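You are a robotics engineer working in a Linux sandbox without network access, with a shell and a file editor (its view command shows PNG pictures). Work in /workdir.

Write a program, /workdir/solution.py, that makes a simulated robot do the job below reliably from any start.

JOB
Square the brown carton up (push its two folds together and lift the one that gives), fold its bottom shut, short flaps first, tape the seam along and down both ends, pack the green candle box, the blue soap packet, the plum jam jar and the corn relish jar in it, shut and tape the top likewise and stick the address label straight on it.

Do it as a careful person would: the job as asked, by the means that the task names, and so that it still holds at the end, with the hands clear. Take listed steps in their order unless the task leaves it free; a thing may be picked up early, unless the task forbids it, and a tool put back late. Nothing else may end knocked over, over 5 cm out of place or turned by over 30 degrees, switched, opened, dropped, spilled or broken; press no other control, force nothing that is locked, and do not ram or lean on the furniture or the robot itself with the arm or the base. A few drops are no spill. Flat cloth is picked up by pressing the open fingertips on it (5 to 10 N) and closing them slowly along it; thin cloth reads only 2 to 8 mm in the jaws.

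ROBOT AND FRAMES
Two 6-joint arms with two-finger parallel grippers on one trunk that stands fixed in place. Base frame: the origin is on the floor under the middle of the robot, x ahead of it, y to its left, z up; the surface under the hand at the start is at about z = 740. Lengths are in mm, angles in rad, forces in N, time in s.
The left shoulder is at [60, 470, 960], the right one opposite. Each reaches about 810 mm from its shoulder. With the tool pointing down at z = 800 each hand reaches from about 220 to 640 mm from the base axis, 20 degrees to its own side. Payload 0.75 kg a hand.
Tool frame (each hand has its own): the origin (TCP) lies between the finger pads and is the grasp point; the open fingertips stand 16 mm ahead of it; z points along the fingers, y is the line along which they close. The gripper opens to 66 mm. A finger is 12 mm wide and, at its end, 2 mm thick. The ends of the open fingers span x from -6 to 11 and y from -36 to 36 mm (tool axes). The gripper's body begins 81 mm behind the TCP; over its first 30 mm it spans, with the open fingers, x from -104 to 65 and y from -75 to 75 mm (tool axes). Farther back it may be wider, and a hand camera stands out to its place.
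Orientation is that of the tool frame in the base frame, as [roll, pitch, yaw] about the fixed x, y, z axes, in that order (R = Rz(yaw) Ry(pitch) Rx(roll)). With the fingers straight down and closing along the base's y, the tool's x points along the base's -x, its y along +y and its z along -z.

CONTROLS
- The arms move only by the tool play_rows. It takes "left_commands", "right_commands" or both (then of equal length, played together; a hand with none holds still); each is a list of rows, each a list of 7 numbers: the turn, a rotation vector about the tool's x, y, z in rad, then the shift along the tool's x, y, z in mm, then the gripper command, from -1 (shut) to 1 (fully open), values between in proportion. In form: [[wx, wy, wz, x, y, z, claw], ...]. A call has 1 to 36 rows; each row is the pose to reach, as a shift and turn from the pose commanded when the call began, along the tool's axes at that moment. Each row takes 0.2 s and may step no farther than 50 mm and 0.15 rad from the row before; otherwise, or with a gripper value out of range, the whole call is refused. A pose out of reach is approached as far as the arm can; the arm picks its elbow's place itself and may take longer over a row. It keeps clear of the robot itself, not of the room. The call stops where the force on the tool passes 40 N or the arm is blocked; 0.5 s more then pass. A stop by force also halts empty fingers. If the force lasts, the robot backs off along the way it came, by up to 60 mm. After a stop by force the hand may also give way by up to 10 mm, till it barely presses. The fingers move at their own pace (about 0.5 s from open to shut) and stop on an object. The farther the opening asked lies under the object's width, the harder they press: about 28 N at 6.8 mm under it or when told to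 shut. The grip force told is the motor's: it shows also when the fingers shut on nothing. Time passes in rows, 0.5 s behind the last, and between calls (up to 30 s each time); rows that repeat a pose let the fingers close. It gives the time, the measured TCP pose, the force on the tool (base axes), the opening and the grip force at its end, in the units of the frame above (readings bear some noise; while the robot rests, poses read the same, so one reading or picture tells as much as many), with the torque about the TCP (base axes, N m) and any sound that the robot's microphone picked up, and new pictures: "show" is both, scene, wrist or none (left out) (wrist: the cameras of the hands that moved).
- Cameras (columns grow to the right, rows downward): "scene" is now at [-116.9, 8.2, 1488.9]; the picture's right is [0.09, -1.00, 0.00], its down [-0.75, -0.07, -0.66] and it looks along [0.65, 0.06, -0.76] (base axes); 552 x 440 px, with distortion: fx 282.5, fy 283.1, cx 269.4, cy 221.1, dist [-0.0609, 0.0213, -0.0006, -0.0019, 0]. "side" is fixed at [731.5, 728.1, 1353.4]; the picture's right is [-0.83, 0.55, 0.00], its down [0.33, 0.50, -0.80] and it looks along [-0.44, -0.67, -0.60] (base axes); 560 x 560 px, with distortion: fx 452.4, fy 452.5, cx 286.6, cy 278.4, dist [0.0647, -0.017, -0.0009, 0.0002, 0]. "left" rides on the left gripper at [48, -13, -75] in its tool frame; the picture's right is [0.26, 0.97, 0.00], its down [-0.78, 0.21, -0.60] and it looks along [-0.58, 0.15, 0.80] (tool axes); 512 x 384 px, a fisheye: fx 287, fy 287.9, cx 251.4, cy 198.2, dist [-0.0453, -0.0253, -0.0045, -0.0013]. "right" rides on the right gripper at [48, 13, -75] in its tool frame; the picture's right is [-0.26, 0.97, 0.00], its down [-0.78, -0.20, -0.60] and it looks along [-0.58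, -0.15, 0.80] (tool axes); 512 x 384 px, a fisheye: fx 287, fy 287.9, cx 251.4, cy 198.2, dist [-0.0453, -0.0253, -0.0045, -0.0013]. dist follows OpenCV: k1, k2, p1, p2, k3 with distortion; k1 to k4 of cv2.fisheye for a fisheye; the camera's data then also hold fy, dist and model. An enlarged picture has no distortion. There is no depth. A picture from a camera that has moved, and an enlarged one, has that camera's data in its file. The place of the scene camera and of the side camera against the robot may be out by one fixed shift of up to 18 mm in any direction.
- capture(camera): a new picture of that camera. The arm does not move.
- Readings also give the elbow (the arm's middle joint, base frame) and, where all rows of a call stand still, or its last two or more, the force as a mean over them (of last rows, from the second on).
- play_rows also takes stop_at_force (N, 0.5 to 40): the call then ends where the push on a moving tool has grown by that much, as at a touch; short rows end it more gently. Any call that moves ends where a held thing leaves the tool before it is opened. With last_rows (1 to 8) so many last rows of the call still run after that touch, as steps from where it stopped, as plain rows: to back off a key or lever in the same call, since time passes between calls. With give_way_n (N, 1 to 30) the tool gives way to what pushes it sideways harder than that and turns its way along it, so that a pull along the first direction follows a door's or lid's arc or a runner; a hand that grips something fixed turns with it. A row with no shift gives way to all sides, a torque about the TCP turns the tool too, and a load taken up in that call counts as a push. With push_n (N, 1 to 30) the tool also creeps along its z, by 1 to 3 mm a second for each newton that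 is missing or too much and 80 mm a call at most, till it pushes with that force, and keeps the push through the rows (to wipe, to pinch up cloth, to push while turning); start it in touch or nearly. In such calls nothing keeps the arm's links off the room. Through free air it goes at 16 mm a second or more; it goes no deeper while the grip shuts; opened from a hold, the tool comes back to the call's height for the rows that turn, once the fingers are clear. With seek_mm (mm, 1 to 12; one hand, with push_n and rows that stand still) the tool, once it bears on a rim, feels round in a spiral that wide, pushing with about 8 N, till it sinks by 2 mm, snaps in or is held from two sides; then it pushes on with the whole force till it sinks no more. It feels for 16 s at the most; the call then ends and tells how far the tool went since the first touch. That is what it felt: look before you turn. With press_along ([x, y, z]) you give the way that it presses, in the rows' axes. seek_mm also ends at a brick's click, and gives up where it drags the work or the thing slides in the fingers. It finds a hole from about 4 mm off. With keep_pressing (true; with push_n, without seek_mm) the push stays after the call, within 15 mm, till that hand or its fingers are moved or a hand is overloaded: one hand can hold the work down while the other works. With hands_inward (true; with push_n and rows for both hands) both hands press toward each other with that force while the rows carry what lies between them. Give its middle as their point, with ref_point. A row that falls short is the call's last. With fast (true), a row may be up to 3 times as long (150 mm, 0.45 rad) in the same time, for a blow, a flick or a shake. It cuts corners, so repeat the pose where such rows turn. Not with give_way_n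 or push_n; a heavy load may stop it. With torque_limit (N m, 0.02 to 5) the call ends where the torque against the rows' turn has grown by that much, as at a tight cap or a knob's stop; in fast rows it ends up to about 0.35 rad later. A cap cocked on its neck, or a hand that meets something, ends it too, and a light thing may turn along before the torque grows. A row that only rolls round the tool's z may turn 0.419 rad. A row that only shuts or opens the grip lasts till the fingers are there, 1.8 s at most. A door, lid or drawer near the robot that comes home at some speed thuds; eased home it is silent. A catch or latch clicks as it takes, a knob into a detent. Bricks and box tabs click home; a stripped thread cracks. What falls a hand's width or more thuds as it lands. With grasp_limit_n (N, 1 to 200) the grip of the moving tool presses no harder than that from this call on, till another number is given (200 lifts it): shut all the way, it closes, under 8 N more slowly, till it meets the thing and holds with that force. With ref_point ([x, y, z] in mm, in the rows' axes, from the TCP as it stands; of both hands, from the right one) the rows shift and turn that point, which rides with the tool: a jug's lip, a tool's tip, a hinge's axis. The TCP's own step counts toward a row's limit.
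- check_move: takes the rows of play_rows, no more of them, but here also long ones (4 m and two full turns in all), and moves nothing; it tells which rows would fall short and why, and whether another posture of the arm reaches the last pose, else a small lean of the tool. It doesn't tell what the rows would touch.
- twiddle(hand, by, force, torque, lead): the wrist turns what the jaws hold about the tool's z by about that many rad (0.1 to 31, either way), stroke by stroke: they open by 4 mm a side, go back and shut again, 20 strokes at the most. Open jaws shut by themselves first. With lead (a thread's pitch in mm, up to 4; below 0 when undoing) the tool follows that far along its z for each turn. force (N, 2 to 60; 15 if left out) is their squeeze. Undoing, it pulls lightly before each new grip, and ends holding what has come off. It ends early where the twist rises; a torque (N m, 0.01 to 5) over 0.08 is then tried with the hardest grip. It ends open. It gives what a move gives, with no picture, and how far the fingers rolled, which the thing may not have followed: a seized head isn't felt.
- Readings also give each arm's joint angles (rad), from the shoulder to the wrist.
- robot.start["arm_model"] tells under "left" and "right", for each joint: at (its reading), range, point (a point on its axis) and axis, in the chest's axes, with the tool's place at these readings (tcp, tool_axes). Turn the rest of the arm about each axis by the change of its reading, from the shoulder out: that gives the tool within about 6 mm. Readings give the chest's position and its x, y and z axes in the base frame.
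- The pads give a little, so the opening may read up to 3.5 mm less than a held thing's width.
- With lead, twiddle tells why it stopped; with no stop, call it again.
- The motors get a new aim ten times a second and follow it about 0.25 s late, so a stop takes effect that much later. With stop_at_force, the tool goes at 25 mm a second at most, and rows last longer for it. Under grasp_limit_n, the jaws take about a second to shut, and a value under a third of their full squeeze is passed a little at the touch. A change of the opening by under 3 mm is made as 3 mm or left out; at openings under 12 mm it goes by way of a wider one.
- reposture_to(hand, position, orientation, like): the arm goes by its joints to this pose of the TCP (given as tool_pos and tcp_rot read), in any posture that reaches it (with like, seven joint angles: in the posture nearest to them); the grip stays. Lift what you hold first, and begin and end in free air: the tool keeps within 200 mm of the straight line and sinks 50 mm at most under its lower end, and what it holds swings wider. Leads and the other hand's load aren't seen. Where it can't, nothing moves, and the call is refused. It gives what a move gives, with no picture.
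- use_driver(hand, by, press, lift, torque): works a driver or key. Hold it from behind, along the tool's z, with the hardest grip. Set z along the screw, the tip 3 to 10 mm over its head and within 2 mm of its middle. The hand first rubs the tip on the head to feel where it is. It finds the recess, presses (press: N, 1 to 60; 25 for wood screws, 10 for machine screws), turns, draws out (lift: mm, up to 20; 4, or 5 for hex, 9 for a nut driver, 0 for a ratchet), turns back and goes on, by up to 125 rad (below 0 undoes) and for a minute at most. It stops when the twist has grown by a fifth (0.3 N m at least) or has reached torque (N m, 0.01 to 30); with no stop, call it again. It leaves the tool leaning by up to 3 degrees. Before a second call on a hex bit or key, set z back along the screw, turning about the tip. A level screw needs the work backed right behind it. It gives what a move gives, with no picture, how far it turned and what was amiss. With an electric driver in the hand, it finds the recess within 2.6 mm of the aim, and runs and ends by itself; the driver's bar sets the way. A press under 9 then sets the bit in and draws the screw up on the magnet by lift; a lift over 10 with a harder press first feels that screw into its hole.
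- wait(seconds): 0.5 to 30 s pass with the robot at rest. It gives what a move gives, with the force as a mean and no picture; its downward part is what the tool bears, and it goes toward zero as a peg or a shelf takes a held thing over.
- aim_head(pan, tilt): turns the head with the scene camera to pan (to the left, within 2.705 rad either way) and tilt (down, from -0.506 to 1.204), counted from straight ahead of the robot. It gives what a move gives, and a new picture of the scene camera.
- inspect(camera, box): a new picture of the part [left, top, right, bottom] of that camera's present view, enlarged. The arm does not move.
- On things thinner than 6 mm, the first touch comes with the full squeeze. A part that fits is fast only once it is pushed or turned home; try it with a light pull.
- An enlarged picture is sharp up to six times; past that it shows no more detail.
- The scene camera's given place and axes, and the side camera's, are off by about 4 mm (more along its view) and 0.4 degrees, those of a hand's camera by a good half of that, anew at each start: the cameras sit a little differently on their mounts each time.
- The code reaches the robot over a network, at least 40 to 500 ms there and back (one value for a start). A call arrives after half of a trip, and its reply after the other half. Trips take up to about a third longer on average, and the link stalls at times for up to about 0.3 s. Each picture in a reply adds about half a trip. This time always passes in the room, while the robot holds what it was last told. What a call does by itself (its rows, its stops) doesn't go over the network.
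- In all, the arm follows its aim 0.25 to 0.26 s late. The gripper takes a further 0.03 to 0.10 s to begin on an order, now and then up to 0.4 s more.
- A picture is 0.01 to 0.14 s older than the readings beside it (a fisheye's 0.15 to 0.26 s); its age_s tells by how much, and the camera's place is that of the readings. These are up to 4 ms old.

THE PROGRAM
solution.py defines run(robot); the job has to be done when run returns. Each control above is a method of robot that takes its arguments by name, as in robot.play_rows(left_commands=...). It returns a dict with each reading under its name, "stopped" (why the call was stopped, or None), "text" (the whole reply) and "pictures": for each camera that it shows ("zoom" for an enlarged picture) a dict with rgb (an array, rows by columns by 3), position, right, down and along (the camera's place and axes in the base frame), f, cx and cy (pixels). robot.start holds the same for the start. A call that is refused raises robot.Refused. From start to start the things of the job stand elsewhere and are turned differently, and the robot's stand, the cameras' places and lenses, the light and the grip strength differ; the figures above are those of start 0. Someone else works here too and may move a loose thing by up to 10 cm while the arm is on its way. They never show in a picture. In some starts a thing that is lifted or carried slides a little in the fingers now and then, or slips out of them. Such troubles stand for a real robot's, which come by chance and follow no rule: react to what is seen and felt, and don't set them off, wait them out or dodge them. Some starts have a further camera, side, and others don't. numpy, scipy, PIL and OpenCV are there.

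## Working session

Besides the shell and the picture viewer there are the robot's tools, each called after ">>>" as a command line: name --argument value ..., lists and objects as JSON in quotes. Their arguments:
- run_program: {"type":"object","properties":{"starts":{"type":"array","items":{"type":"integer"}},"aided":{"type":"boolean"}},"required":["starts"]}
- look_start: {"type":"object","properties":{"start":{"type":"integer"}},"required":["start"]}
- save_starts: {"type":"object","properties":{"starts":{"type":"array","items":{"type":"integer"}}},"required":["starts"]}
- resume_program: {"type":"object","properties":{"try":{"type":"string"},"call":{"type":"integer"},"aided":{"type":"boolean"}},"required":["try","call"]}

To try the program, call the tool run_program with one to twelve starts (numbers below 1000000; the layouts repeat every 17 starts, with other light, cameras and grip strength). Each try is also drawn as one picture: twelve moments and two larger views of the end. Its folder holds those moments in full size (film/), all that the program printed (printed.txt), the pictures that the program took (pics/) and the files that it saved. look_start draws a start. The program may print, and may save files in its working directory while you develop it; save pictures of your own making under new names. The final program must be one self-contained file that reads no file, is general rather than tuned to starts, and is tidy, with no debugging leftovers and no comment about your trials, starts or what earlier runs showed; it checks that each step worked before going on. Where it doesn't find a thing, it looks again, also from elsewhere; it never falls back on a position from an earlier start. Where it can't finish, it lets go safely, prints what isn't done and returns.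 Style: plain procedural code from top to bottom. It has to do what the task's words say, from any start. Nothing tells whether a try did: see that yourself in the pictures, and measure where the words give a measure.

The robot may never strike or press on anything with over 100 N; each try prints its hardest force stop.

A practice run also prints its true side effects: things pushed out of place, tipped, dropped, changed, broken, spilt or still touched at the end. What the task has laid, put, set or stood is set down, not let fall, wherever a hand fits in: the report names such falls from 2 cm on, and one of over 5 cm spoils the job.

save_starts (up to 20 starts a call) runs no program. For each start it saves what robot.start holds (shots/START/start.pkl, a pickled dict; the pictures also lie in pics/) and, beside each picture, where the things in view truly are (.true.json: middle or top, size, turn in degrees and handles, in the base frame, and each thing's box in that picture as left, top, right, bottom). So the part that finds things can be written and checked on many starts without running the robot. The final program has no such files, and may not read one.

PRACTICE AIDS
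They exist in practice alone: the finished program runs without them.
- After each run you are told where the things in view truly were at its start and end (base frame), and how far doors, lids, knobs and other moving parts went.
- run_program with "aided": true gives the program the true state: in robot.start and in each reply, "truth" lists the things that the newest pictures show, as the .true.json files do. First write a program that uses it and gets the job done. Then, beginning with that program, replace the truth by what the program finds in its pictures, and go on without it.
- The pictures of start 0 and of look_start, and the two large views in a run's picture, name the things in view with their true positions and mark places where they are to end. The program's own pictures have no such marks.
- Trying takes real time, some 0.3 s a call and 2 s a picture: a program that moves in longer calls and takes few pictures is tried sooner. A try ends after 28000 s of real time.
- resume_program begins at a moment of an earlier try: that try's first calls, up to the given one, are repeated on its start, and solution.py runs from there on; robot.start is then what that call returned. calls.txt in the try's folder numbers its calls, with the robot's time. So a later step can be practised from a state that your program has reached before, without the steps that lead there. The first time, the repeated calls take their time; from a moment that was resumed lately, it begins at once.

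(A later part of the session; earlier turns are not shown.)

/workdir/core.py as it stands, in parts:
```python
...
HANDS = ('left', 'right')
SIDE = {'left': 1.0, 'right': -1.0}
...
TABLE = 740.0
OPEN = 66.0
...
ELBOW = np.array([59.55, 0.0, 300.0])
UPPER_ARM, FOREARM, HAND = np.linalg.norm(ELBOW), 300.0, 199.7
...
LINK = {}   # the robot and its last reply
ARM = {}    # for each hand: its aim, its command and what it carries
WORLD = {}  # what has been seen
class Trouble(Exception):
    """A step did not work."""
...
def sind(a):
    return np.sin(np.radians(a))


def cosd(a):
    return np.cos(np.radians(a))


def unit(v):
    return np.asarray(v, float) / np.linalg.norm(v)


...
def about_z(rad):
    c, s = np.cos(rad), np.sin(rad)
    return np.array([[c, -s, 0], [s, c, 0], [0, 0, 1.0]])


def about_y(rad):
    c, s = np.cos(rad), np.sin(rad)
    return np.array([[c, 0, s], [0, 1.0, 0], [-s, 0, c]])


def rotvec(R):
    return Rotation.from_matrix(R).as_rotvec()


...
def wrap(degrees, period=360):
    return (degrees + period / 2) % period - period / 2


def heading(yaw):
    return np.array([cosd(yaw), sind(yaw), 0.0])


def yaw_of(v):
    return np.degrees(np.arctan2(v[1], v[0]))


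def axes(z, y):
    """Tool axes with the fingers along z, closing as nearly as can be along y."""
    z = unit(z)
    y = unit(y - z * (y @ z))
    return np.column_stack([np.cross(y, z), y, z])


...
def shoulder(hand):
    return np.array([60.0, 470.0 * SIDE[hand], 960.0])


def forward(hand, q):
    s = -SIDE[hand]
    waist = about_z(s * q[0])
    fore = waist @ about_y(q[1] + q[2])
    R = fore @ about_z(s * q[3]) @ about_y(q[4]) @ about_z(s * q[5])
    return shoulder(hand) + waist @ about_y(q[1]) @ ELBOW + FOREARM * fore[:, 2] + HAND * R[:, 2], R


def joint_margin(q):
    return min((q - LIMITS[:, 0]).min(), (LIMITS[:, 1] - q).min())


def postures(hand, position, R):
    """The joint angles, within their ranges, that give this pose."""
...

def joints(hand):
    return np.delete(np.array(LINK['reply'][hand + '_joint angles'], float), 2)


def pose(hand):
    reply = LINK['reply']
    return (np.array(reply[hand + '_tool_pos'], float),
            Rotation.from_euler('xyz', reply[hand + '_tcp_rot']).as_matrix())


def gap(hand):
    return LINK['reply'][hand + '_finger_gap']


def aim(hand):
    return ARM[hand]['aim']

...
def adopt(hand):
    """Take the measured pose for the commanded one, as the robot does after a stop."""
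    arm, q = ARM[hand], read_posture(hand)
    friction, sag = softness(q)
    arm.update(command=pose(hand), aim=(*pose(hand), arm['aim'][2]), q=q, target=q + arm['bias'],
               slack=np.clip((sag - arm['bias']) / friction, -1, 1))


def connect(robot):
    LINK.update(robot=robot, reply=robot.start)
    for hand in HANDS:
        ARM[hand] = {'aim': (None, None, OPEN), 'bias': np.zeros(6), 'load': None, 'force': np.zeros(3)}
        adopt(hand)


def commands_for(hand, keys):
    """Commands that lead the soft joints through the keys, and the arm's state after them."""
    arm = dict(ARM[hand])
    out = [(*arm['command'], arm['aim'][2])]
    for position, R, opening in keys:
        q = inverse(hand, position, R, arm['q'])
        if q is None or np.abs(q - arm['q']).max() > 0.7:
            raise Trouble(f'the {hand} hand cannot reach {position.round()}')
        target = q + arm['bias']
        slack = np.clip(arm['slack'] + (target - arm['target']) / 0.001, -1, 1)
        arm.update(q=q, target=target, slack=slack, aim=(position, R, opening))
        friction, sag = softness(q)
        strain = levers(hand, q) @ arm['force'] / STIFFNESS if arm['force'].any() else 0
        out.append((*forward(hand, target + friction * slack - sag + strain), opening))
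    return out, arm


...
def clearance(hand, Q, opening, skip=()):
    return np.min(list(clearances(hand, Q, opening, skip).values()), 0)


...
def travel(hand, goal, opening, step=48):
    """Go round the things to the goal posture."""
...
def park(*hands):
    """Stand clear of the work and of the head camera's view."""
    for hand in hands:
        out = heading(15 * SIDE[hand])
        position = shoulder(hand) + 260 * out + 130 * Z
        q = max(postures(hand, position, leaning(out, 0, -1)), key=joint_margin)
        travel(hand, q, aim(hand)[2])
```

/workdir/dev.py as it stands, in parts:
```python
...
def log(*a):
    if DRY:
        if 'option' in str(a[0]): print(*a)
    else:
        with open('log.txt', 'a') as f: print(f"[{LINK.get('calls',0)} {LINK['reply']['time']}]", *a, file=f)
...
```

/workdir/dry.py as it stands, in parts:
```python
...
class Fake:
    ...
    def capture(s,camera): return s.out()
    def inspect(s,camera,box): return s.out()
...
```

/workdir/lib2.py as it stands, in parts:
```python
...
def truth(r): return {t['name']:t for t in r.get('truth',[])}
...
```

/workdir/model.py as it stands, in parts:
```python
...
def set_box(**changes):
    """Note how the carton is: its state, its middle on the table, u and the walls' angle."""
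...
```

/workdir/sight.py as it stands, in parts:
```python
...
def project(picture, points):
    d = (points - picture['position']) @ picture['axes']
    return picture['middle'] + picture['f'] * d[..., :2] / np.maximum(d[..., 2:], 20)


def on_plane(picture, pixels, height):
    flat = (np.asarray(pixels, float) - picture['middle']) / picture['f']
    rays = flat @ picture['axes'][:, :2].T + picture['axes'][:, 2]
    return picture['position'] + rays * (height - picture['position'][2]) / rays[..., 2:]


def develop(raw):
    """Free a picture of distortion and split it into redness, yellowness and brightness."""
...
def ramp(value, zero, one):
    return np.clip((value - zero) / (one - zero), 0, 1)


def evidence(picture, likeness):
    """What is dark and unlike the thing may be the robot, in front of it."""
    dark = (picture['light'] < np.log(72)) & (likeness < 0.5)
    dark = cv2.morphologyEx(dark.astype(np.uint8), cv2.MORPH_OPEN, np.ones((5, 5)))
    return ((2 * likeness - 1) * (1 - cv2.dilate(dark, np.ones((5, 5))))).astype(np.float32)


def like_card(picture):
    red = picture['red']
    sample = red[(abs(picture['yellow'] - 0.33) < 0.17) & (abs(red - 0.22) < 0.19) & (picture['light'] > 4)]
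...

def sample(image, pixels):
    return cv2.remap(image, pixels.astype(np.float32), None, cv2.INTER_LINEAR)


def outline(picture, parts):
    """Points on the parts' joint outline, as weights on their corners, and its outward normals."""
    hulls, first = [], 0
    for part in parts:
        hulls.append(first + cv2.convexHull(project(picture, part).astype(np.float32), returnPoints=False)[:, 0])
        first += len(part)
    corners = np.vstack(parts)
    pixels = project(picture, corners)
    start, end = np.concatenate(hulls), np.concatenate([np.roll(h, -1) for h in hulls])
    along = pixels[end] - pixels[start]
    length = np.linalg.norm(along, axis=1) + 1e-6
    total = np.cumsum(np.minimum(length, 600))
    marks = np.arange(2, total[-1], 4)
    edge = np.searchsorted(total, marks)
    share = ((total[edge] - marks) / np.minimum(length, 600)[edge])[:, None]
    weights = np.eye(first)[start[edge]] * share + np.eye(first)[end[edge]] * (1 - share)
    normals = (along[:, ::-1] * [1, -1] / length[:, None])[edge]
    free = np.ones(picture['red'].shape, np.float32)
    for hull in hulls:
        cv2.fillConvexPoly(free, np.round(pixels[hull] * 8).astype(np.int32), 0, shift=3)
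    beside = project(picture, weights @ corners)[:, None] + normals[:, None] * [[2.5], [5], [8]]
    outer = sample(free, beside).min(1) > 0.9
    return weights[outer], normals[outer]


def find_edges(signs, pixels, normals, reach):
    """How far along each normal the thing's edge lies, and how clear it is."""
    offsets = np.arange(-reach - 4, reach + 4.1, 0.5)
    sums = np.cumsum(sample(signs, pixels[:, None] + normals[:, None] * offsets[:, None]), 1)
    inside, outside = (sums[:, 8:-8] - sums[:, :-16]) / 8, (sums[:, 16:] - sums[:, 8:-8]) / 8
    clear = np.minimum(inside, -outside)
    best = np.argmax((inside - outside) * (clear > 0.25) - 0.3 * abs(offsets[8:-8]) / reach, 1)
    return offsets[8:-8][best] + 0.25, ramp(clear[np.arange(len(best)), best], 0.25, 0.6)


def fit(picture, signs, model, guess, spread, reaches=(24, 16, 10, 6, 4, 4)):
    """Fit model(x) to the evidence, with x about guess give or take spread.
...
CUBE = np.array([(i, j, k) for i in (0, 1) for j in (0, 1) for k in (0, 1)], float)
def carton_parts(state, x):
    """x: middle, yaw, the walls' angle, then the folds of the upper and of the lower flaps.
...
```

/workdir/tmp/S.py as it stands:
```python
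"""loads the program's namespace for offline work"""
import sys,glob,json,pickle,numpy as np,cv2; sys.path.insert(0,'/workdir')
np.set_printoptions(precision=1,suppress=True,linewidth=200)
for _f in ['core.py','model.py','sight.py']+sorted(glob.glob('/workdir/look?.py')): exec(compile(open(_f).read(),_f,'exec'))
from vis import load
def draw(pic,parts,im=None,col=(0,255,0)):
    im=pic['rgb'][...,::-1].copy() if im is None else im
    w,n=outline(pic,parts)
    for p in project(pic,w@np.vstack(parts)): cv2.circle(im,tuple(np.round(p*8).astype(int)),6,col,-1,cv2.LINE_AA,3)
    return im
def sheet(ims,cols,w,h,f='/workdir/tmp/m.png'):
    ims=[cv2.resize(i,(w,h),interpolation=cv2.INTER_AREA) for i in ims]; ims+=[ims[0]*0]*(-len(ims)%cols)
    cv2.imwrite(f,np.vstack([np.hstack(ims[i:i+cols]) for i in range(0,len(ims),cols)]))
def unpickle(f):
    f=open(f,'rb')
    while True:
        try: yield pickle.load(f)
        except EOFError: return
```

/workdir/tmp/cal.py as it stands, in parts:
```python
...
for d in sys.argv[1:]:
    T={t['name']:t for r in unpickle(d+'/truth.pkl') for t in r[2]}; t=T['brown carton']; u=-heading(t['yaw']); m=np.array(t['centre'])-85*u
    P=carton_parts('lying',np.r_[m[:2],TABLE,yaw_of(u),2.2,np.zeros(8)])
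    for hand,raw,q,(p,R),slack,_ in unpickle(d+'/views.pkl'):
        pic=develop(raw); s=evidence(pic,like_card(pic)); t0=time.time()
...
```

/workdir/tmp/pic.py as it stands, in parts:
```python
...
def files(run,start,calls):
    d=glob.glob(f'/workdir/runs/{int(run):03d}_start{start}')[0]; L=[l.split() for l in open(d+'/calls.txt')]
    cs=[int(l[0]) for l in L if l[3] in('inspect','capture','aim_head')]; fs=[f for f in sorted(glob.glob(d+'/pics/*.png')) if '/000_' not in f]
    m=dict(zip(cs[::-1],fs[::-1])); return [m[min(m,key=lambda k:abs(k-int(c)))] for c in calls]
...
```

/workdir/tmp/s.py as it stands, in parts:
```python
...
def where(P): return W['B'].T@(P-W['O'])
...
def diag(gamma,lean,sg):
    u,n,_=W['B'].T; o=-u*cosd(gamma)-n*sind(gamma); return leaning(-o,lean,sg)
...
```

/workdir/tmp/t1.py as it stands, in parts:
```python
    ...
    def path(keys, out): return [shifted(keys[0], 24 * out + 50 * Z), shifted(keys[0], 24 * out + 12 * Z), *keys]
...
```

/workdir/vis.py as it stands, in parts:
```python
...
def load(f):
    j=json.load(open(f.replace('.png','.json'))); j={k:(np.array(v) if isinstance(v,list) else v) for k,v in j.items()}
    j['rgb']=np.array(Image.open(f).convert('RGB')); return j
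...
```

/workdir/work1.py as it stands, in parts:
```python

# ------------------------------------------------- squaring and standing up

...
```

View /workdir/tmp/m.png

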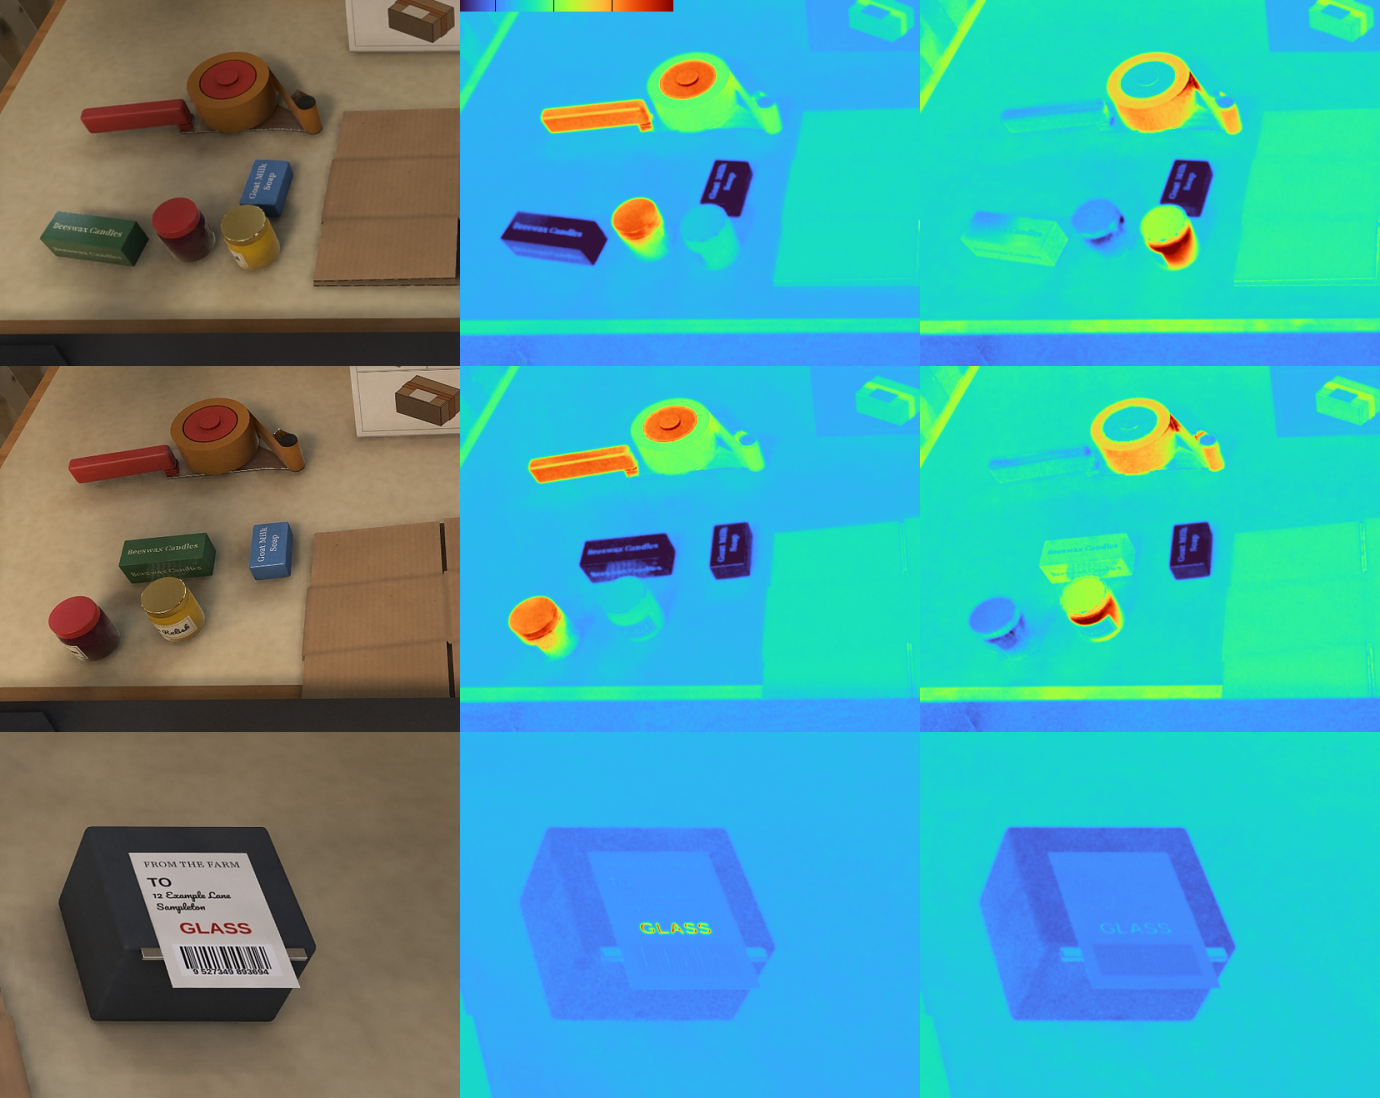

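```bash
cd /workdir && export OMP_NUM_THREADS=1 && python3 - <<'E'
s=open('core.py').read()
s=s.replace('''def joints(hand):
    return np.delete(np.array(LINK['reply'][hand + '_joint angles'], float), 2)


def pose(hand):
    reply = LINK['reply']
    return (np.array(reply[hand + '_tool_pos'], float),
            Rotation.from_euler('xyz', reply[hand + '_tcp_rot']).as_matrix())
''','''def joints(hand):
    return np.delete(np.array(LINK['reply'][hand + '_joint angles'], float), 2) + ARM[hand]['offset']


def reading(hand):
    reply = LINK['reply']
    return (np.array(reply[hand + '_tool_pos'], float),
            Rotation.from_euler('xyz', reply[hand + '_tcp_rot']).as_matrix())


def pose(hand):
    """Where the hand truly is: its reading, put right for the joints' offsets."""
    (position, R), true = reading(hand), forward(hand, joints(hand))
    read = forward(hand, joints(hand) - ARM[hand]['offset'])
    return position + true[0] - read[0], true[1] @ read[1].T @ R
''')
s=s.replace("arm.update(command=pose(hand), aim=","arm.update(command=reading(hand), aim=")
s=s.replace("""        ARM[hand] = {'aim': (None, None, OPEN), 'bias': np.zeros(6), 'load': None, 'force': np.zeros(3)}""",
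"""        ARM[hand] = {'aim': (None, None, OPEN), 'bias': np.zeros(6), 'offset': np.zeros(6),
                     'load': None, 'force': np.zeros(3)}""")
s=s.replace("forward(hand, target + friction * slack - sag + strain)","forward(hand, target - arm['offset'] + friction * slack - sag + strain)")
open('core.py','w').write(s)

s=open('sight.py').read()
a=s.index("CUBE = ")
s=s[:a]+'''def silhouette(picture, parts, scale=1.0):
    image = np.zeros([int(n * scale) for n in picture['red'].shape], np.float32)
    for part in parts:
        pixels = np.round(((project(picture, part) + 0.5) * scale - 0.5) * 8).astype(np.int32)
        cv2.fillConvexPoly(image, cv2.convexHull(pixels), 1, shift=3)
    return image


def locate(picture, signs, model, guesses, spread, reach):
    """Slide each guess over the table by up to reach, then fit the best ones; x begins with the place.

    Returns x and the share of the outline that matches.
    """
    small = cv2.resize(signs, [n // 4 for n in signs.shape[::-1]], interpolation=cv2.INTER_AREA)

    def slide(x, reach):
        parts = model(x)
        centre = np.vstack(parts).mean(0)
        pad = int(min(80, reach * picture['f'] / np.linalg.norm(centre - picture['position']) / 4))
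        shape = silhouette(picture, parts, 0.25)
        scores = cv2.matchTemplate(np.pad(small, pad), 1.6 * shape - 0.6 * cv2.dilate(shape, np.ones((5, 5))),
                                   cv2.TM_CCORR)
        _, score, _, best = cv2.minMaxLoc(scores)
        shift = on_plane(picture, project(picture, centre) + 4 * (np.array(best) - pad), centre[2]) - centre
        return score, np.r_[x[:2] + shift[:2], x[2:]]

    slid = sorted((slide(np.array(x, float), reach) for x in guesses), key=lambda s: -s[0])
    fits = [fit(picture, signs, model, slide(x, reach / 4)[1], spread, (16, 10, 6, 4, 4)) for _, x in slid[:3]]
    x, _, match = max(fits, key=lambda f: slide(f[0], 0)[0] * (3 + f[2]))
    return x, match


# ------------------------------------------------------ what things look like

'''+s[a:]
s=s.replace('''    free = np.ones(picture['red'].shape, np.float32)
    for hull in hulls:
        cv2.fillConvexPoly(free, np.round(pixels[hull] * 8).astype(np.int32), 0, shift=3)
''','')
s=s.replace("outer = sample(free, beside)","outer = sample(1 - silhouette(picture, parts), beside)")
s+='''

def slab(low, high):
    return low + CUBE * np.subtract(high, low)


def drum(x, y, radius, low, high):
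    return np.array([(x + radius * cosd(a), y + radius * sind(a), z) for a in range(0, 360, 15) for z in (low, high)])


def like_red(p):
    return ramp(p['red'] - p['yellow'] / 2, 0.3, 0.55)


def like_tape(p):
    return np.minimum(ramp(p['yellow'], 0.45, 0.7), ramp(p['red'], 0.25, 0.42))


def like_paper(p):
    white = np.minimum(ramp(p['yellow'], 0.2, 0.11), ramp(p['light'], np.log(55), np.log(105)))
    return cv2.morphologyEx(white, cv2.MORPH_CLOSE, np.ones((7, 7)))


# For each thing: its parts about its middle, the middle's height, and how like it a pixel is.
LOOKS = {
    'red tape gun': ([slab((-153, -28, -17), (-30, -6, 13)), drum(32, 8, 54, -24, 24), drum(141, -50.5, 12, -24, 16)],
                     29, lambda p: np.maximum(like_red(p), like_tape(p))),
    'address label': ([slab((-38, -57, 0), (38, 57, 0.3))], 75, like_paper),
    'green candle box': ([slab((-50, -20, -20), (50, 20, 20))], 20,
                         lambda p: np.minimum(ramp(p['red'], 0.05, -0.2), ramp(p['yellow'], -0.2, -0.05))),
    'blue soap packet': ([slab((-35, -22.5, -15), (35, 22.5, 15))], 15,
                         lambda p: np.minimum(ramp(p['red'], 0.05, -0.2), ramp(p['yellow'], 0.05, -0.15))),
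    'plum jam jar': ([drum(0, 0, 25, 23, 33.5), drum(0, 0, 24.5, -29, 20)], 33.5,
                     lambda p: ramp(p['red'] - p['yellow'] / 2, 0.14, 0.36)),
    'corn relish jar': ([drum(0, 0, 25, 23, 33.5), drum(0, 0, 24.5, -29, 20)], 33.5,
                        lambda p: np.minimum(ramp(p['yellow'] - p['red'], 0.14, 0.3), ramp(abs(p['red'] - 0.18), 0.28, 0.18))),
}


def thing_parts(name, x):
    """x: the middle's place on the table and the yaw."""
    return [part @ about_z(np.radians(x[2])).T + [x[0], x[1], TABLE + LOOKS[name][1]] for part in LOOKS[name][0]]
'''
open('sight.py','w').write(s)
E
cat > look1.py <<'E'


# ------------------------------------------------------------------ looking

ERRORS = {'left': np.zeros(12), 'right': np.zeros(12), 'scene': np.zeros(6)}


def spin(degrees):
    return Rotation.from_rotvec(np.radians(degrees)).as_matrix()


def moved(picture, pivot, change):
    """The picture with its camera shifted by change[:3] and turned about a pivot by change[3:]."""
    R = spin(change[3:])
    return {**picture, 'position': pivot + change[:3] + R @ (picture['position'] - pivot),
            'axes': R @ picture['axes']}


def influences(hand, q):
    """How a hand's camera shifts and turns for a degree of each joint, and for errors of its mount."""
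    position, R = forward(hand, q)
    columns = [10 * np.r_[p - position, np.degrees(rotvec(M @ R.T))]
               for p, M in (forward(hand, q + d) for d in np.radians(np.eye(6) / 10))]
    return np.c_[np.array(columns).T, np.kron(np.eye(2), R)]


def glance(hand):
    reply = LINK['robot'].capture(camera=hand)
    return moved(develop(reply['pictures'][hand]), reading(hand)[0], influences(hand, joints(hand)) @ ERRORS[hand])


def zoom(point, half):
    """An enlarged picture from the head, half mm to either side of a point."""
    view = WORLD['view']
    size = np.array(view['red'].shape[::-1])
    reach = half * view['f'] / ((point - view['position']) @ view['axes'][:, 2]) * size / size[0]
    centre = np.clip(project(view, point), reach, size - 1 - reach)
    reply = LINK['robot'].inspect(camera='scene', box=[int(v) for v in (*centre - reach, *centre + reach)])
    picture = develop(reply['pictures']['zoom'])
    return moved(picture, picture['position'], ERRORS['scene'])


def viewing_postures(hand, count):
    """Postures as unlike as may be, from which a hand's camera sees the flat carton."""
    rng, found = np.random.default_rng(1), []
    mount, view = np.array([48, -13 * SIDE[hand], -75]), axes([-0.58, 0.15 * SIDE[hand], 0.8], Y)
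    for _ in range(600):
        ray = unit([*rng.normal(0, 0.4, 2), -1])
        R = axes(ray, rng.normal(size=3)) @ view.T
        position = WORLD['box']['middle'] - 330 * ray - R @ mount
        found += [q for q in postures(hand, position, R)
                  if position[0] > 250 and joint_margin(q) > 0.3 and q[4] > 0.4 and abs(q[3]) < 1.7 and q[2] > 0.7]
    found = np.array(found)
    room = clearance(hand, found, OPEN, ('arm',))
    found = found[room >= min(50, np.median(room))]
    picked = [found[0]]
    while len(picked) < count:
        picked.append(found[np.argmax(np.min([np.linalg.norm((found - q) / found.std(0), axis=1) for q in picked], 0))])
    return sorted(picked, key=lambda q: q[5])


def camera_error(picture, pivot, parts):
    """How the camera would have to be moved to see the carton where it was thought to be."""
    return fit(picture, evidence(picture, like_card(picture)),
               lambda x: list((np.array(parts) - pivot - x[:3]) @ spin(x[3:]) + pivot),
               np.zeros(6), [40, 40, 40, 6, 6, 6], (40, 30, 20, 12, 8, 5, 4, 4))


def solve_errors(views):
    """Put the cameras' errors down to the joints' offsets, the mounts and the carton's own place."""
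    columns = {'left': slice(0, 12), 'right': slice(12, 24), 'scene': slice(24, 30)}
    spread = np.array([0.7, 0.2, 0.2, 2, 2, 2, 2, 2, 2, 0.3, 0.3, 0.3] * 2 + [10, 10, 10, 0.3, 0.3, 0.3, 50, 50, 5])
    normal, right = np.diag(spread**-2), np.zeros(33)
    for camera, pivot, influence, error, certainty in views:
        slopes = np.zeros((6, 33))
        slopes[:, columns[camera]] = influence
        slopes[:, 30:] = -np.c_[np.eye(6)[:, :2], np.r_[np.radians(np.cross(Z, pivot - WORLD['box']['middle'])), Z]]
        normal += slopes.T @ certainty @ slopes
        right += slopes.T @ certainty @ error
    errors = np.linalg.solve(normal, right)
    return {camera: errors[part] for camera, part in columns.items()}
E
cat > tmp/cal3.py <<'E'
exec(open('tmp/S.py').read())
D=pickle.load(open('tmp/cal.pkl','rb')); rng=np.random.default_rng(0)
for d0,mid in (('runs/080_start1',[415,20,740.]),('runs/080_start3',[415,-80,740.])):
    WORLD['box']={'middle':np.array(mid)}
    V=[(h,p,influences(h,q),x,H,q) for d,h,q,p,R,slack,x,H,m in D if d==d0]
    full=solve_errors([v[:5] for v in V]); print(d0,full['left'].round(2).tolist(),full['right'].round(2).tolist())
    for n in (2,3,4,5):
        E=[]
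        for _ in range(60):
            sub=[]
            for h in HANDS:
                c=[v for v in V if v[0]==h and v[5][4]>0]; sub+=[c[i][:5] for i in rng.permutation(len(c))[:n]]
            e=solve_errors(sub); r=np.array([v[2][:,:6]@(e[v[0]]-full[v[0]])[:6] for v in V]); E.append((np.linalg.norm(r[:,:3],axis=1).max(),np.linalg.norm(r[:,3:],axis=1).max()))
        print(n,np.mean(E,0),np.max(E,0))
E
python3 tmp/cal3.py
```

```text
runs/080_start1 [-0.4, -0.01, -0.09, 0.24, -1.29, 1.98, 2.19, -3.65, -1.8, -0.19, -0.32, -0.04] [0.4, 0.06, -0.53, 0.15, -2.01, 1.11, -3.11, 0.88, 6.05, -0.26, -0.18, 0.03]
2 [6.4 1.2] [8.7 1.9]
3 [5.  0.9] [6.9 1.4]
4 [3.4 0.5] [5.9 1. ]
5 [2.8 0.4] [4.  0.6]
runs/080_start3 [0.63, -0.09, -0.12, -1.95, 0.05, -1.83, -1.64, -0.24, -0.42, -0.21, -0.32, 0.04] [-0.01, 0.01, 0.0, -0.07, -0.39, 1.1, -1.35, 1.16, -1.34, 0.03, -0.07, 0.02]
2 [4.7 0.9] [9.  1.6]
3 [4.6 0.8] [10.7  2. ]
4 [4.9 0.8] [9.1 1.4]
5 [4.3 0.6] [7.4 1. ]
```

```bash
cd /workdir && export OMP_NUM_THREADS=1 && cat > tmp/cal4.py <<'E'
exec(open('tmp/S.py').read())
np.set_printoptions(precision=2)
rows=[]
for d in ('runs/080_start1','runs/080_start3'):
    T={t['name']:t for r in unpickle(d+'/truth.pkl') for t in r[2]}; t=T['brown carton']; u=-heading(t['yaw']); m=np.array(t['centre'])-85*u; m[2]=TABLE
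    P=np.array(carton_parts('lying',np.r_[m,yaw_of(u),2.2,np.zeros(8)])); print(np.ptp(P.reshape(-1,3),axis=0),[(n,v['size']) for n,v in T.items() if 'carton' in n][:7])
    for hand,raw,q,(p,R),slack,_ in unpickle(d+'/views.pkl'):
        pic=develop(raw); s=evidence(pic,like_card(pic))
        def model(x):
            Q=(P-m)*(1+np.r_[x[6]/272,x[7]/410,0])+m+[x[8],x[9],x[10]]
            Q=(Q-p-x[:3])@spin(x[3:6])+p
            c=(Q-pic['position'])@pic['axes']; c[...,:2]*=1+x[11]/100
            return list(c@pic['axes'].T+pic['position'])
        x,H,mm=fit(pic,s,model,np.zeros(12),[40,40,40,6,6,6,3,3,3,3,3,1],(40,30,20,12,8,5,4,4))
        H0=np.diag(np.array([40,40,40,6,6,6,3,3,3,3,3,1.])**-2); rows.append((d,hand,q,x,H-H0,H@x))
keys=sorted({r[:2] for r in rows}); N=12*4+6
sp=np.array([0.7,0.2,0.2,2,2,2,2,2,2,.3,.3,.3]*4+[20]*5+[3]); A=np.diag(sp**-2); b=np.zeros(N); Js=[]
for d,h,q,x,H,g in rows:
    J=np.zeros((12,N)); k=keys.index((d,h)); J[:6,12*k:12*k+12]=influences(h,q); J[6:,48:]=np.eye(6); A+=J.T@H@J; b+=J.T@g; Js.append(J)
c=np.linalg.solve(A,b); print(c[:48].reshape(4,12),c[48:],np.sqrt(np.diag(np.linalg.inv(A)))[48:])
r=np.array([np.linalg.solve(H[:6,:6]+1e-3*np.eye(6),(g-H@J@c)[:6]) for J,(d,h,q,x,H,g) in zip(Js,rows)]); print(np.sqrt((r**2).mean(0)))
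E
python3 tmp/cal4.py
```

```text
Traceback (most recent call last):
  File "/workdir/tmp/cal4.py", line 6, in <module>
    P=np.array(carton_parts('lying',np.r_[m,yaw_of(u),2.2,np.zeros(8)])); print(np.ptp(P.reshape(-1,3),axis=0),[(n,v['size']) for n,v in T.items() if 'carton' in n][:7])
                                                                                                                   ~^^^^^^^^
KeyError: 'size'
```

```bash
cd /workdir && export OMP_NUM_THREADS=1 && sed -i "s/v\['size'\]/v.get('size')/" tmp/cal4.py && python3 tmp/cal4.py
```

```text
[273.   410.14  13.53] [('brown carton', [240.0, 101.0, 4.0]), ('brown carton inside', [228.0, 158.0]), ('brown carton front bottom flap', None), ('brown carton left bottom flap', None), ('brown carton back bottom flap', None), ('brown carton left wall', None), ('brown carton back wall', None)]
[273.   410.14  13.53] [('brown carton', [240.0, 101.0, 4.0]), ('brown carton inside', [228.0, 158.0]), ('brown carton front bottom flap', None), ('brown carton left bottom flap', None), ('brown carton left wall', None), ('brown carton back bottom flap', None), ('brown carton back wall', None)]
[[ 0.05  0.17 -0.09  0.27 -1.29  2.14  3.58 -3.88 -3.88 -0.05 -0.35 -0.05]
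 [ 0.61  0.17 -0.23  0.2  -2.01  1.41 -1.28  1.73  2.51 -0.48 -0.26  0.03]
 [ 0.36  0.13 -0.31 -1.95  0.03 -2.12 -0.74 -0.57 -1.79 -0.44 -0.26  0.05]
 [-0.15  0.14 -0.28 -0.13 -0.4   1.11 -0.85  1.88 -0.71  0.12 -0.12  0.02]] [ 2.27  2.57  3.35  0.34 -0.93 -0.26] [0.44 0.65 0.29 0.22 0.32 0.15]
[2.49 2.83 1.69 0.39 0.55 0.3 ]
```

```bash
cd /workdir && export OMP_NUM_THREADS=1 && cat >> tmp/cal4.py <<'E'
for name in ('base','base+tilt','links'):
  n={'base':3,'base+tilt':5,'links':3}[name]; K=12+n; N=K*4+3
  sp=np.array(([0.7,0.3,0.3,2,2,2,2,2,2,.3,.3,.3]+[5,5,5,.5,.5][:n])*4+[20]*2+[3]); A=np.diag(sp**-2); b=np.zeros(N); Js=[]
  for d,h,q,x,H,g in rows:
    J=np.zeros((12,N)); k=keys.index((d,h)); p,R=forward(h,q); r=p-shoulder(h); w=p-HAND*R[:,2]; e=shoulder(h)+about_z(-SIDE[h]*q[0])@about_y(q[1])@ELBOW
    ex=np.c_[np.eye(6)[:,:3],np.r_[np.radians(np.cross(X,r)),X],np.r_[np.radians(np.cross(Y,r)),Y]][:,:n]
    if name=='links': ex=np.r_[np.c_[unit(e-shoulder(h)),unit(w-e),unit(np.cross(Z,w-shoulder(h)))],np.zeros((3,3))]
    J[:6,K*k:K*k+K]=np.c_[influences(h,q),ex]; J[[6,7,11],[-3,-2,-1]]=1; A+=J.T@H@J; b+=J.T@g; Js.append(J)
  c=np.linalg.solve(A,b); print(name,'gain',c@b); print(c[:-3].reshape(4,K),c[-3:],np.sqrt(np.diag(np.linalg.inv(A)))[12:K])
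  r=np.array([np.linalg.solve(H[:6,:6]+1e-3*np.eye(6),(g-H@J@c)[:6]) for J,(d,h,q,x,H,g) in zip(Js,rows)]); print(np.sqrt((r**2).mean(0)))
E
python3 tmp/cal4.py | tail -18
```

```text
base gain 93161.25291935883
[[ 0.23 -0.22  0.01  0.28 -1.29  2.22  3.49 -3.85 -3.01  0.02 -0.41 -0.05 -2.83  2.18 -1.22]
 [ 0.46  0.21 -0.6   0.17 -2.02  1.31 -1.74  1.27  4.52 -0.39 -0.25  0.03 -7.18 -2.8   0.69]
 [ 0.71  0.54 -0.42 -1.95  0.03 -1.83 -0.1  -0.64 -3.35 -0.2  -0.29  0.04  0.8   0.58  3.47]
 [-0.28  0.52 -0.2  -0.1  -0.4   1.03  0.31  1.8  -3.6   0.14 -0.09  0.02 -1.69  3.25  2.63]] [ 2.89  3.44 -0.38] [0.89 0.7  0.63]
[2.43 2.77 1.72 0.39 0.5  0.29]
base+tilt gain 93349.35454449712
[[-0.08 -0.05 -0.09  0.22 -1.29  1.76  3.84 -2.8  -3.06 -0.04 -0.4  -0.04 -3.23  1.85 -0.04 -0.38  0.54]
 [ 0.01 -0.72 -0.37  0.11 -2.02  0.89 -2.81  0.68  5.37 -0.2  -0.03  0.02 -8.1   0.05  4.8  -0.46  1.09]
 [ 0.72  0.61 -0.45 -1.96  0.03 -1.81 -0.16 -0.76 -3.24 -0.22 -0.3   0.04  0.99  0.92  3.27 -0.06  0.01]
 [ 0.16  0.14  0.01 -0.01 -0.41  1.55 -0.09  2.32 -3.64 -0.04 -0.08  0.03  0.48  2.28  1.86 -0.49 -0.31]] [ 3.25  4.31 -0.66] [0.89 0.74 0.82 0.1  0.13]
[2.25 2.94 1.89 0.42 0.47 0.27]
links gain 93214.20586631728
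[[ 0.44  0.12 -0.05  0.39 -1.29  2.32  3.34 -3.43 -3.93  0.18 -0.42 -0.05 -0.89 -0.95  1.74]
 [ 0.68  0.24 -0.64  0.13 -2.02  1.54 -1.42  1.69  1.78 -0.45 -0.26  0.03 -4.84 -2.41  1.9 ]
 [ 0.55  0.06 -0.24 -1.98  0.03 -1.91 -1.22 -0.78 -1.2  -0.38 -0.3   0.04 -0.28 -0.83 -1.03]
 [-0.21 -0.2   0.08 -0.22 -0.4   1.22 -1.2   1.82 -1.51  0.13 -0.07  0.03 -1.33  0.41  3.29]] [ 1.11  0.42 -0.23] [0.39 0.3  0.37]
[2.47 2.53 1.68 0.36 0.52 0.28]
```

```bash
cd /workdir && export OMP_NUM_THREADS=1 && python3 - <<'E'
s=open('sight.py').read()
a=s.index("def evidence("); b=s.index("def sample(")
s=s[:a]+'''def evidence(picture, likeness):
    """What is dark or colourful, and unlike the thing, may be in front of it."""
    red, yellow, light = picture['red'], picture['yellow'], np.exp(picture['light'])
    hidden = (light < np.where(yellow < 0.13, 95, 56)) | (abs(red - 0.18) > 0.24) | (yellow > 0.58)
    hidden = cv2.morphologyEx((hidden & (likeness < 0.5)).astype(np.uint8), cv2.MORPH_OPEN, np.ones((5, 5)))
    return ((2 * likeness - 1) * (1 - cv2.dilate(hidden, np.ones((5, 5))))).astype(np.float32)


'''+s[b:]
s=s.replace("offsets[8:-8][best] + 0.25","offsets[8:-8][best] - 0.25")
s=s.replace('''def like_red(p):''','''def like_card(p):
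    """Card is redder than the table; by how much depends on the light."""
    red = p['red'][(abs(p['yellow'] - 0.33) < 0.17) & (abs(p['red'] - 0.22) < 0.19) & (p['light'] > 4)]
    table, card = 0.13, 0.28
    for _ in range(4):
        table, card = (np.median(np.append(red[abs(red - c) < 0.06], c)) for c in (table, card))
    step = max(card - table, 0.09)
    return ramp(p['red'], table + 0.2 * step, table + 0.8 * step) * (p['red'] < card + 0.14) * (p['yellow'] < 0.6)


def like_red(p):''')
open('sight.py','w').write(s)
s=open('look1.py').read()
s+='''

def calibrate():
    """Each hand's camera and the head look at the flat carton, so that all three agree on places."""
    middle, parts = WORLD['box']['middle'], carton_parts('lying', carton_guess())
    views = []
    for hand in HANDS:
        for q in viewing_postures(hand, 5):
            travel(hand, q, OPEN)
            error, certainty, match = camera_error(glance(hand), reading(hand)[0], parts)
            log('   view', hand, error, round(match, 2))
            if match > 0.6:
                views.append((hand, reading(hand)[0], influences(hand, joints(hand)), error, certainty))
        park(hand)
    picture = look_at_carton()
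    if np.linalg.norm(WORLD['box']['middle'] - middle) > 4 or min(sum(v[0] == h for v in views) for h in HANDS) < 3:
        raise Trouble('the cameras do not agree on the carton')
    views.append(('scene', picture['position'], np.eye(6), *camera_error(picture, picture['position'], parts)[:2]))
    ERRORS.update(solve_errors(views))
    for hand in HANDS:
        offset = ARM[hand]['offset'] = np.radians(ERRORS[hand][:6])
        q = ARM[hand]['q'] + offset
        ARM[hand].update(q=q, target=ARM[hand]['target'] + offset, aim=(*forward(hand, q), OPEN))


def carton_guess(yaw=0, wall=0):
    box = WORLD['box']
    return np.r_[box['middle'], yaw_of(box['u']) + yaw, box['wall'] + wall, box['folds'],
                 [90 * (box['state'] == 'upright')] * 4]


def find_carton(picture, yaws, walls, reach):
    state, flat = WORLD['box']['state'], WORLD['box']['wall'] < 5 and walls == (0,)
    upper, lower = {'lying': (1, 1), 'standing': (10, 4), 'upright': (12, 0.1)}[state]
    spread = [30, 30, 0.1 if state == 'lying' else 1, 10, 0.1 if flat else 1 if state == 'upright' else 10,
              *[upper] * 4, *[lower] * 4]
    return locate(picture, evidence(picture, like_card(picture)), lambda x: carton_parts(state, x),
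                  [carton_guess(yaw, wall) for yaw in yaws for wall in walls], spread, reach)


def look_at_carton(yaws=(0, -12, 12), walls=(0,), reach=130):
    for half in (290, 380, 480):
        picture = zoom(WORLD['blocks']['carton'][0], half)
        x, match = find_carton(picture, yaws, walls, reach)
        saw_carton(x, match)
        if match > 0.55:
            set_box(middle=x[:2], u=heading(x[3]), wall=x[4], folds=x[5:9])
            return picture
        yaws, reach = range(-48, 49, 12), reach + 60
    raise Trouble('the carton is not to be seen')


def find(picture, name, place, yaws, reach):
    likeness = LOOKS[name][2](picture)
    signs = 2 * likeness - 1 if name == 'address label' else evidence(picture, likeness)
    if 'jar' in name and 'red tape gun' in WORLD['things']:
        centre, yaw = WORLD['things']['red tape gun']
        signs = np.minimum(signs, 1 - silhouette(picture, thing_parts('red tape gun', [*centre[:2], yaw])))
    return locate(picture, signs, lambda x: thing_parts(name, x), [(*place[:2], yaw) for yaw in yaws],
                  [30, 30, 0.1 if 'jar' in name else 15], reach)
'''
open('look1.py','w').write(s)
E
cat > tmp/ev.py <<'E'
"""ev.py RUNDIR... : carton fits on the saved zooms (prior = the program's box, folds from truth + noise)"""
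exec(open('tmp/S.py').read()); import time
sys.path.insert(0,'tmp'); from pic import files
def log(*a): pass
def tc(T,state):
    t=T['brown carton']; ws=[abs(k-T['brown carton '+w+' wall']['now']) for w,k in (('left',0),('right',0),('back',180)) if 'brown carton '+w+' wall' in T]
    wall=ws[0] if ws else 2.2 if state=='lying' else 90; u=-heading(t['yaw']); c=np.array(t['centre'])
    if state=='lying': m=c-85*cosd(wall)*u
    elif state=='standing': m=c-86.7*(u*cosd(wall)+np.cross(Z,u)*sind(wall))
    else: u=-u; m=c-86.7*np.cross(Z,u)
    end,order=('top',('front','right','back','left')) if state=='upright' else ('bottom',('front','left','back','right'))
    return m,u,wall,[T.get(f'brown carton {o} {end} flap',{}).get('now',np.nan) for o in order]
ims=[]; rng=np.random.default_rng(0); WORLD['blocks']={}; fix=None; folds=np.zeros(4)
for d in sys.argv[1:]:
    run,st=d.split('/')[-1].split('_start')
    for call,stage,truth,js,box in unpickle(d+'/truth.pkl'):
        f=files(run,st,[call])[0]; T={t['name']:t for t in truth}
        if 'zoom' not in f or not box or 'brown carton' not in T: continue
        pic=develop(load(f))
        if pic['position'][0]>0: continue
        WORLD['box']={}; set_box(**box); c=project(pic,WORLD['blocks']['carton'][0]); half=276*np.linalg.norm(WORLD['blocks']['carton'][0]-pic['position'])/pic['f']
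        if abs(c-[276,220]).max()>30 or half<260: continue
        m,u,wall,fo=tc(T,box['state']); folds=np.where(np.isnan(fo),folds,fo)
        if fix is None:
            x,H,_=camera_error(pic,pic['position'],carton_parts('lying',np.r_[m[:2],TABLE,yaw_of(u),2.2,np.zeros(8)])); fix=np.linalg.solve(H+np.diag(np.array([10,10,10,.3,.3,.3])**-2),H@x); print('fix',fix)
        pic=moved(pic,pic['position'],fix); WORLD['box']['folds']=folds+rng.normal(0,6,4)*(box['state']!='lying'); WORLD['box']['wall']=max(2.2,box['wall'])
        t0=time.time(); x,match=find_carton(pic,(0,-12,12),(0,) if box['wall']<5 else (0,-15,15),130); e=np.r_[x[:2]-m[:2],wrap(x[3]-yaw_of(u)),x[4]-wall]
        bad=abs(e).max()>3.5 or match<0.7
        print(run,call,stage[:12],e,(x[5:9]-fo).round(),round(match,2),'BAD'*int(bad))
        if bad: im=draw(pic,carton_parts(box['state'],x)); cv2.putText(im,f'{run} {call}',(5,25),0,.8,(0,255,255)); ims.append(im)
print(time.time()-t0)
if ims: sheet(ims[:12],4,345,275)
E
python3 tmp/ev.py runs/070_start5 runs/074_start5 runs/075_start5
```

```text
fix [ 11.8 -15.4  -6.5  -0.2  -0.1  -0.1]
070 8 free_carton [ 0.1  0.  -0.   0.2] [nan  0.  0.  0.] 0.93 
070 27 free_carton [-0.3  0.2 -0.1  0.2] [nan nan  0.  0.] 0.95 
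070 30 square_up [-0.5  0.2 -0.1  0.2] [nan  0.  0.  0.] 0.94 
070 50 square_up [ 0.5  0.4  0.2 -0. ] [nan  0.  0.  0.] 0.94 
070 53 square_up [ 0.3  0.3  0.1 -0. ] [nan  0.  0.  0.] 0.93 
070 81 square_up [-0.8 -0.1  0.4 -1.4] [ 0. nan -0. -0.] 0.77 
070 83 stand_up [ 0.2 -0.5  0.2 -1.6] [nan  0. -0. -0.] 0.8 
070 89 stand_up [ 0.5  0.5  0.1 -1.3] [nan  0. -0. -0.] 0.86 
070 91 stand_up [ 1.7 -0.2  0.2 -1.2] [ 0.  0. -0. -0.] 0.9 
070 103 stand_up [ 5.3 -0.5 -0.3  0.1] [0. 4. 2. 9.] 0.85 BAD
070 105 fold_bottom_ [ 6.  -0.4 -0.1  0.1] [-0.  5.  2.  5.] 0.81 BAD
070 111 fold_bottom_ [ 3.2 -1.2  0.5  1. ] [ 2.  4.  1. 12.] 0.78 
070 113 fold_bottom_ [13.9  1.9  0.6 -4.3] [12.  6.  3. -4.] 0.76 BAD
070 120 fold_bottom_ [ 2.5 -1.5 -0.2  0.9] [3. 4. 1. 2.] 0.73 
070 125 fold_bottom_ [ 4.  -1.2  0.7  0.3] [ 2.  2.  2. -4.] 0.81 BAD
070 134 fold_bottom_ [ 0.3 -0.5 -0.6  0.9] [-0. -8. -1. -3.] 0.78 
070 136 fold_bottom_ [ 1.8 -2.8  0.4 -1.3] [-1. -3.  2.  8.] 0.74 
070 141 fold_bottom_ [-0.9 -0.5 -1.   0.5] [  0. -13.   1.  -3.] 0.68 BAD
070 144 fold_long_fl [-0.7 -0.9 -0.5  1.1] [ 0. -3. -1. -8.] 0.73 
070 150 fold_long_fl [ 1.1 -0.8 -0.2  0.8] [-4.  5.  4. 12.] 0.85 
070 155 fold_long_fl [-1.1 -1.4 -0.4  1. ] [ 1. -3.  0. -7.] 0.81 
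070 197 tape_seam [-0.6 -0.5 -0.3  0.8] [-17.   5.   4.   8.] 0.8 
070 199 tape_seam [ 0.1 -0.6 -0.3 -2.7] [-13.  10.  -2.   9.] 0.74 
070 234 turn_over [-0.9 -0.9 -0.3  0.8] [-4. -4.  2.  6.] 0.78 
070 242 turn_over [-0.6 -0.7 -0.4  0.7] [ -4.  -3.   1. -12.] 0.75 
070 244 turn_over [14.8  2.9  0.1 -2.5] [-5.  6. -8. -7.] 0.28 BAD
074 235 turn_over [-0.4 -0.8 -0.2  0.6] [ 3. -7.  1.  4.] 0.73 
074 243 turn_over [ 1.9 -0.5  0.4  0.2] [-4.  2. -4.  1.] 0.74 
074 245 turn_over [28.  -5.3  1.  -1.1] [-8.  1. -6. -5.] 0.62 BAD
074 247 turn_over [ 34.4   5.8   0.2 -14. ] [3. 6. 5. 7.] 0.34 BAD
074 249 turn_over [95.5 16.9  5.4 -5.3] [  6.   5.  -1. -11.] 0.35 BAD
074 251 turn_over [269.4 -12.1  80.9  -7.7] [ 1. -5. -9.  2.] 0.24 BAD
074 253 turn_over [ 202.2 -152.4 -175.4  -15.1] [ 0. -6. -6.  3.] 0.22 BAD
074 255 turn_over [ 103.8 -160.7 -179.9   -4. ] [ 7.  7. -4.  6.] 0.53 BAD
074 257 turn_over [  78.  -161.6  179.7   -0.2] [ 3.  7. -1.  7.] 0.56 BAD
074 259 turn_over [ 7.7  1.5 -0.3  2.9] [2. 3. 1. 2.] 0.71 BAD
074 264 spread_flaps [ 9.7  3.3 -0.1  0.4] [ 2.  3.  0. -1.] 0.72 BAD
074 269 spread_flaps [8.7 4.3 0.8 0.3] [6. 3. 2. 1.] 0.59 BAD
074 271 spread_flaps [9.3 4.6 0.7 0.3] [ 2.  4. -1. -9.] 0.46 BAD
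074 281 pack_all [8.2 5.  0.8 0.2] [  3.   1.  -3. -14.] 0.39 BAD
074 308 pack_all [9.1 4.5 0.8 0.1] [ 3.  6. -2. -1.] 0.4 BAD
074 331 pack_all [9.  3.7 0.6 0.3] [ 2.  3. -2. -9.] 0.5 BAD
074 356 pack_all [9.1 3.4 0.6 0.6] [ 2.  3. -0.  0.] 0.59 BAD
075 370 shut_top [ 1.3 -1.1  0.3  0.6] [ 1. -2.  2. -1.] 0.55 BAD
075 376 shut_top [5.5 2.9 0.3 0.2] [ 3.  6. nan -1.] 0.55 BAD
075 381 shut_top [5.5 3.8 0.6 0.7] [ 4. -4. -5. -1.] 0.59 BAD
075 387 shut_top [7.2 3.4 0.7 0.8] [2. 5. 1. 8.] 0.75 BAD
075 390 shut_top [3.2 2.5 1.6 1.6] [  2.  -3.  -0. -12.] 0.56 BAD
075 394 shut_top [7.8 3.  0.2 0.7] [ 7.  1.  2. 10.] 0.75 BAD
075 397 shut_top [3.9 1.2 0.4 2.2] [ 5. -3. -0.  4.] 0.64 BAD
075 421 tape_seam() [ -2.6  20.1 -10.2  14.6] [-9. -5. 13.  4.] 0.82 BAD
075 425 tape_seam() [-24.2  -7.3   0.5 -14.9] [ 1. -2.  1. -8.] 0.45 BAD
075 441 tape_seam() [7.1 2.9 0.6 1.9] [10.  9. -3. 14.] 0.65 BAD
075 444 tape_seam() [-0.6 -0.5  0.7  0.2] [ 2.  3. -2.  3.] 0.68 BAD
0.15769553184509277
```

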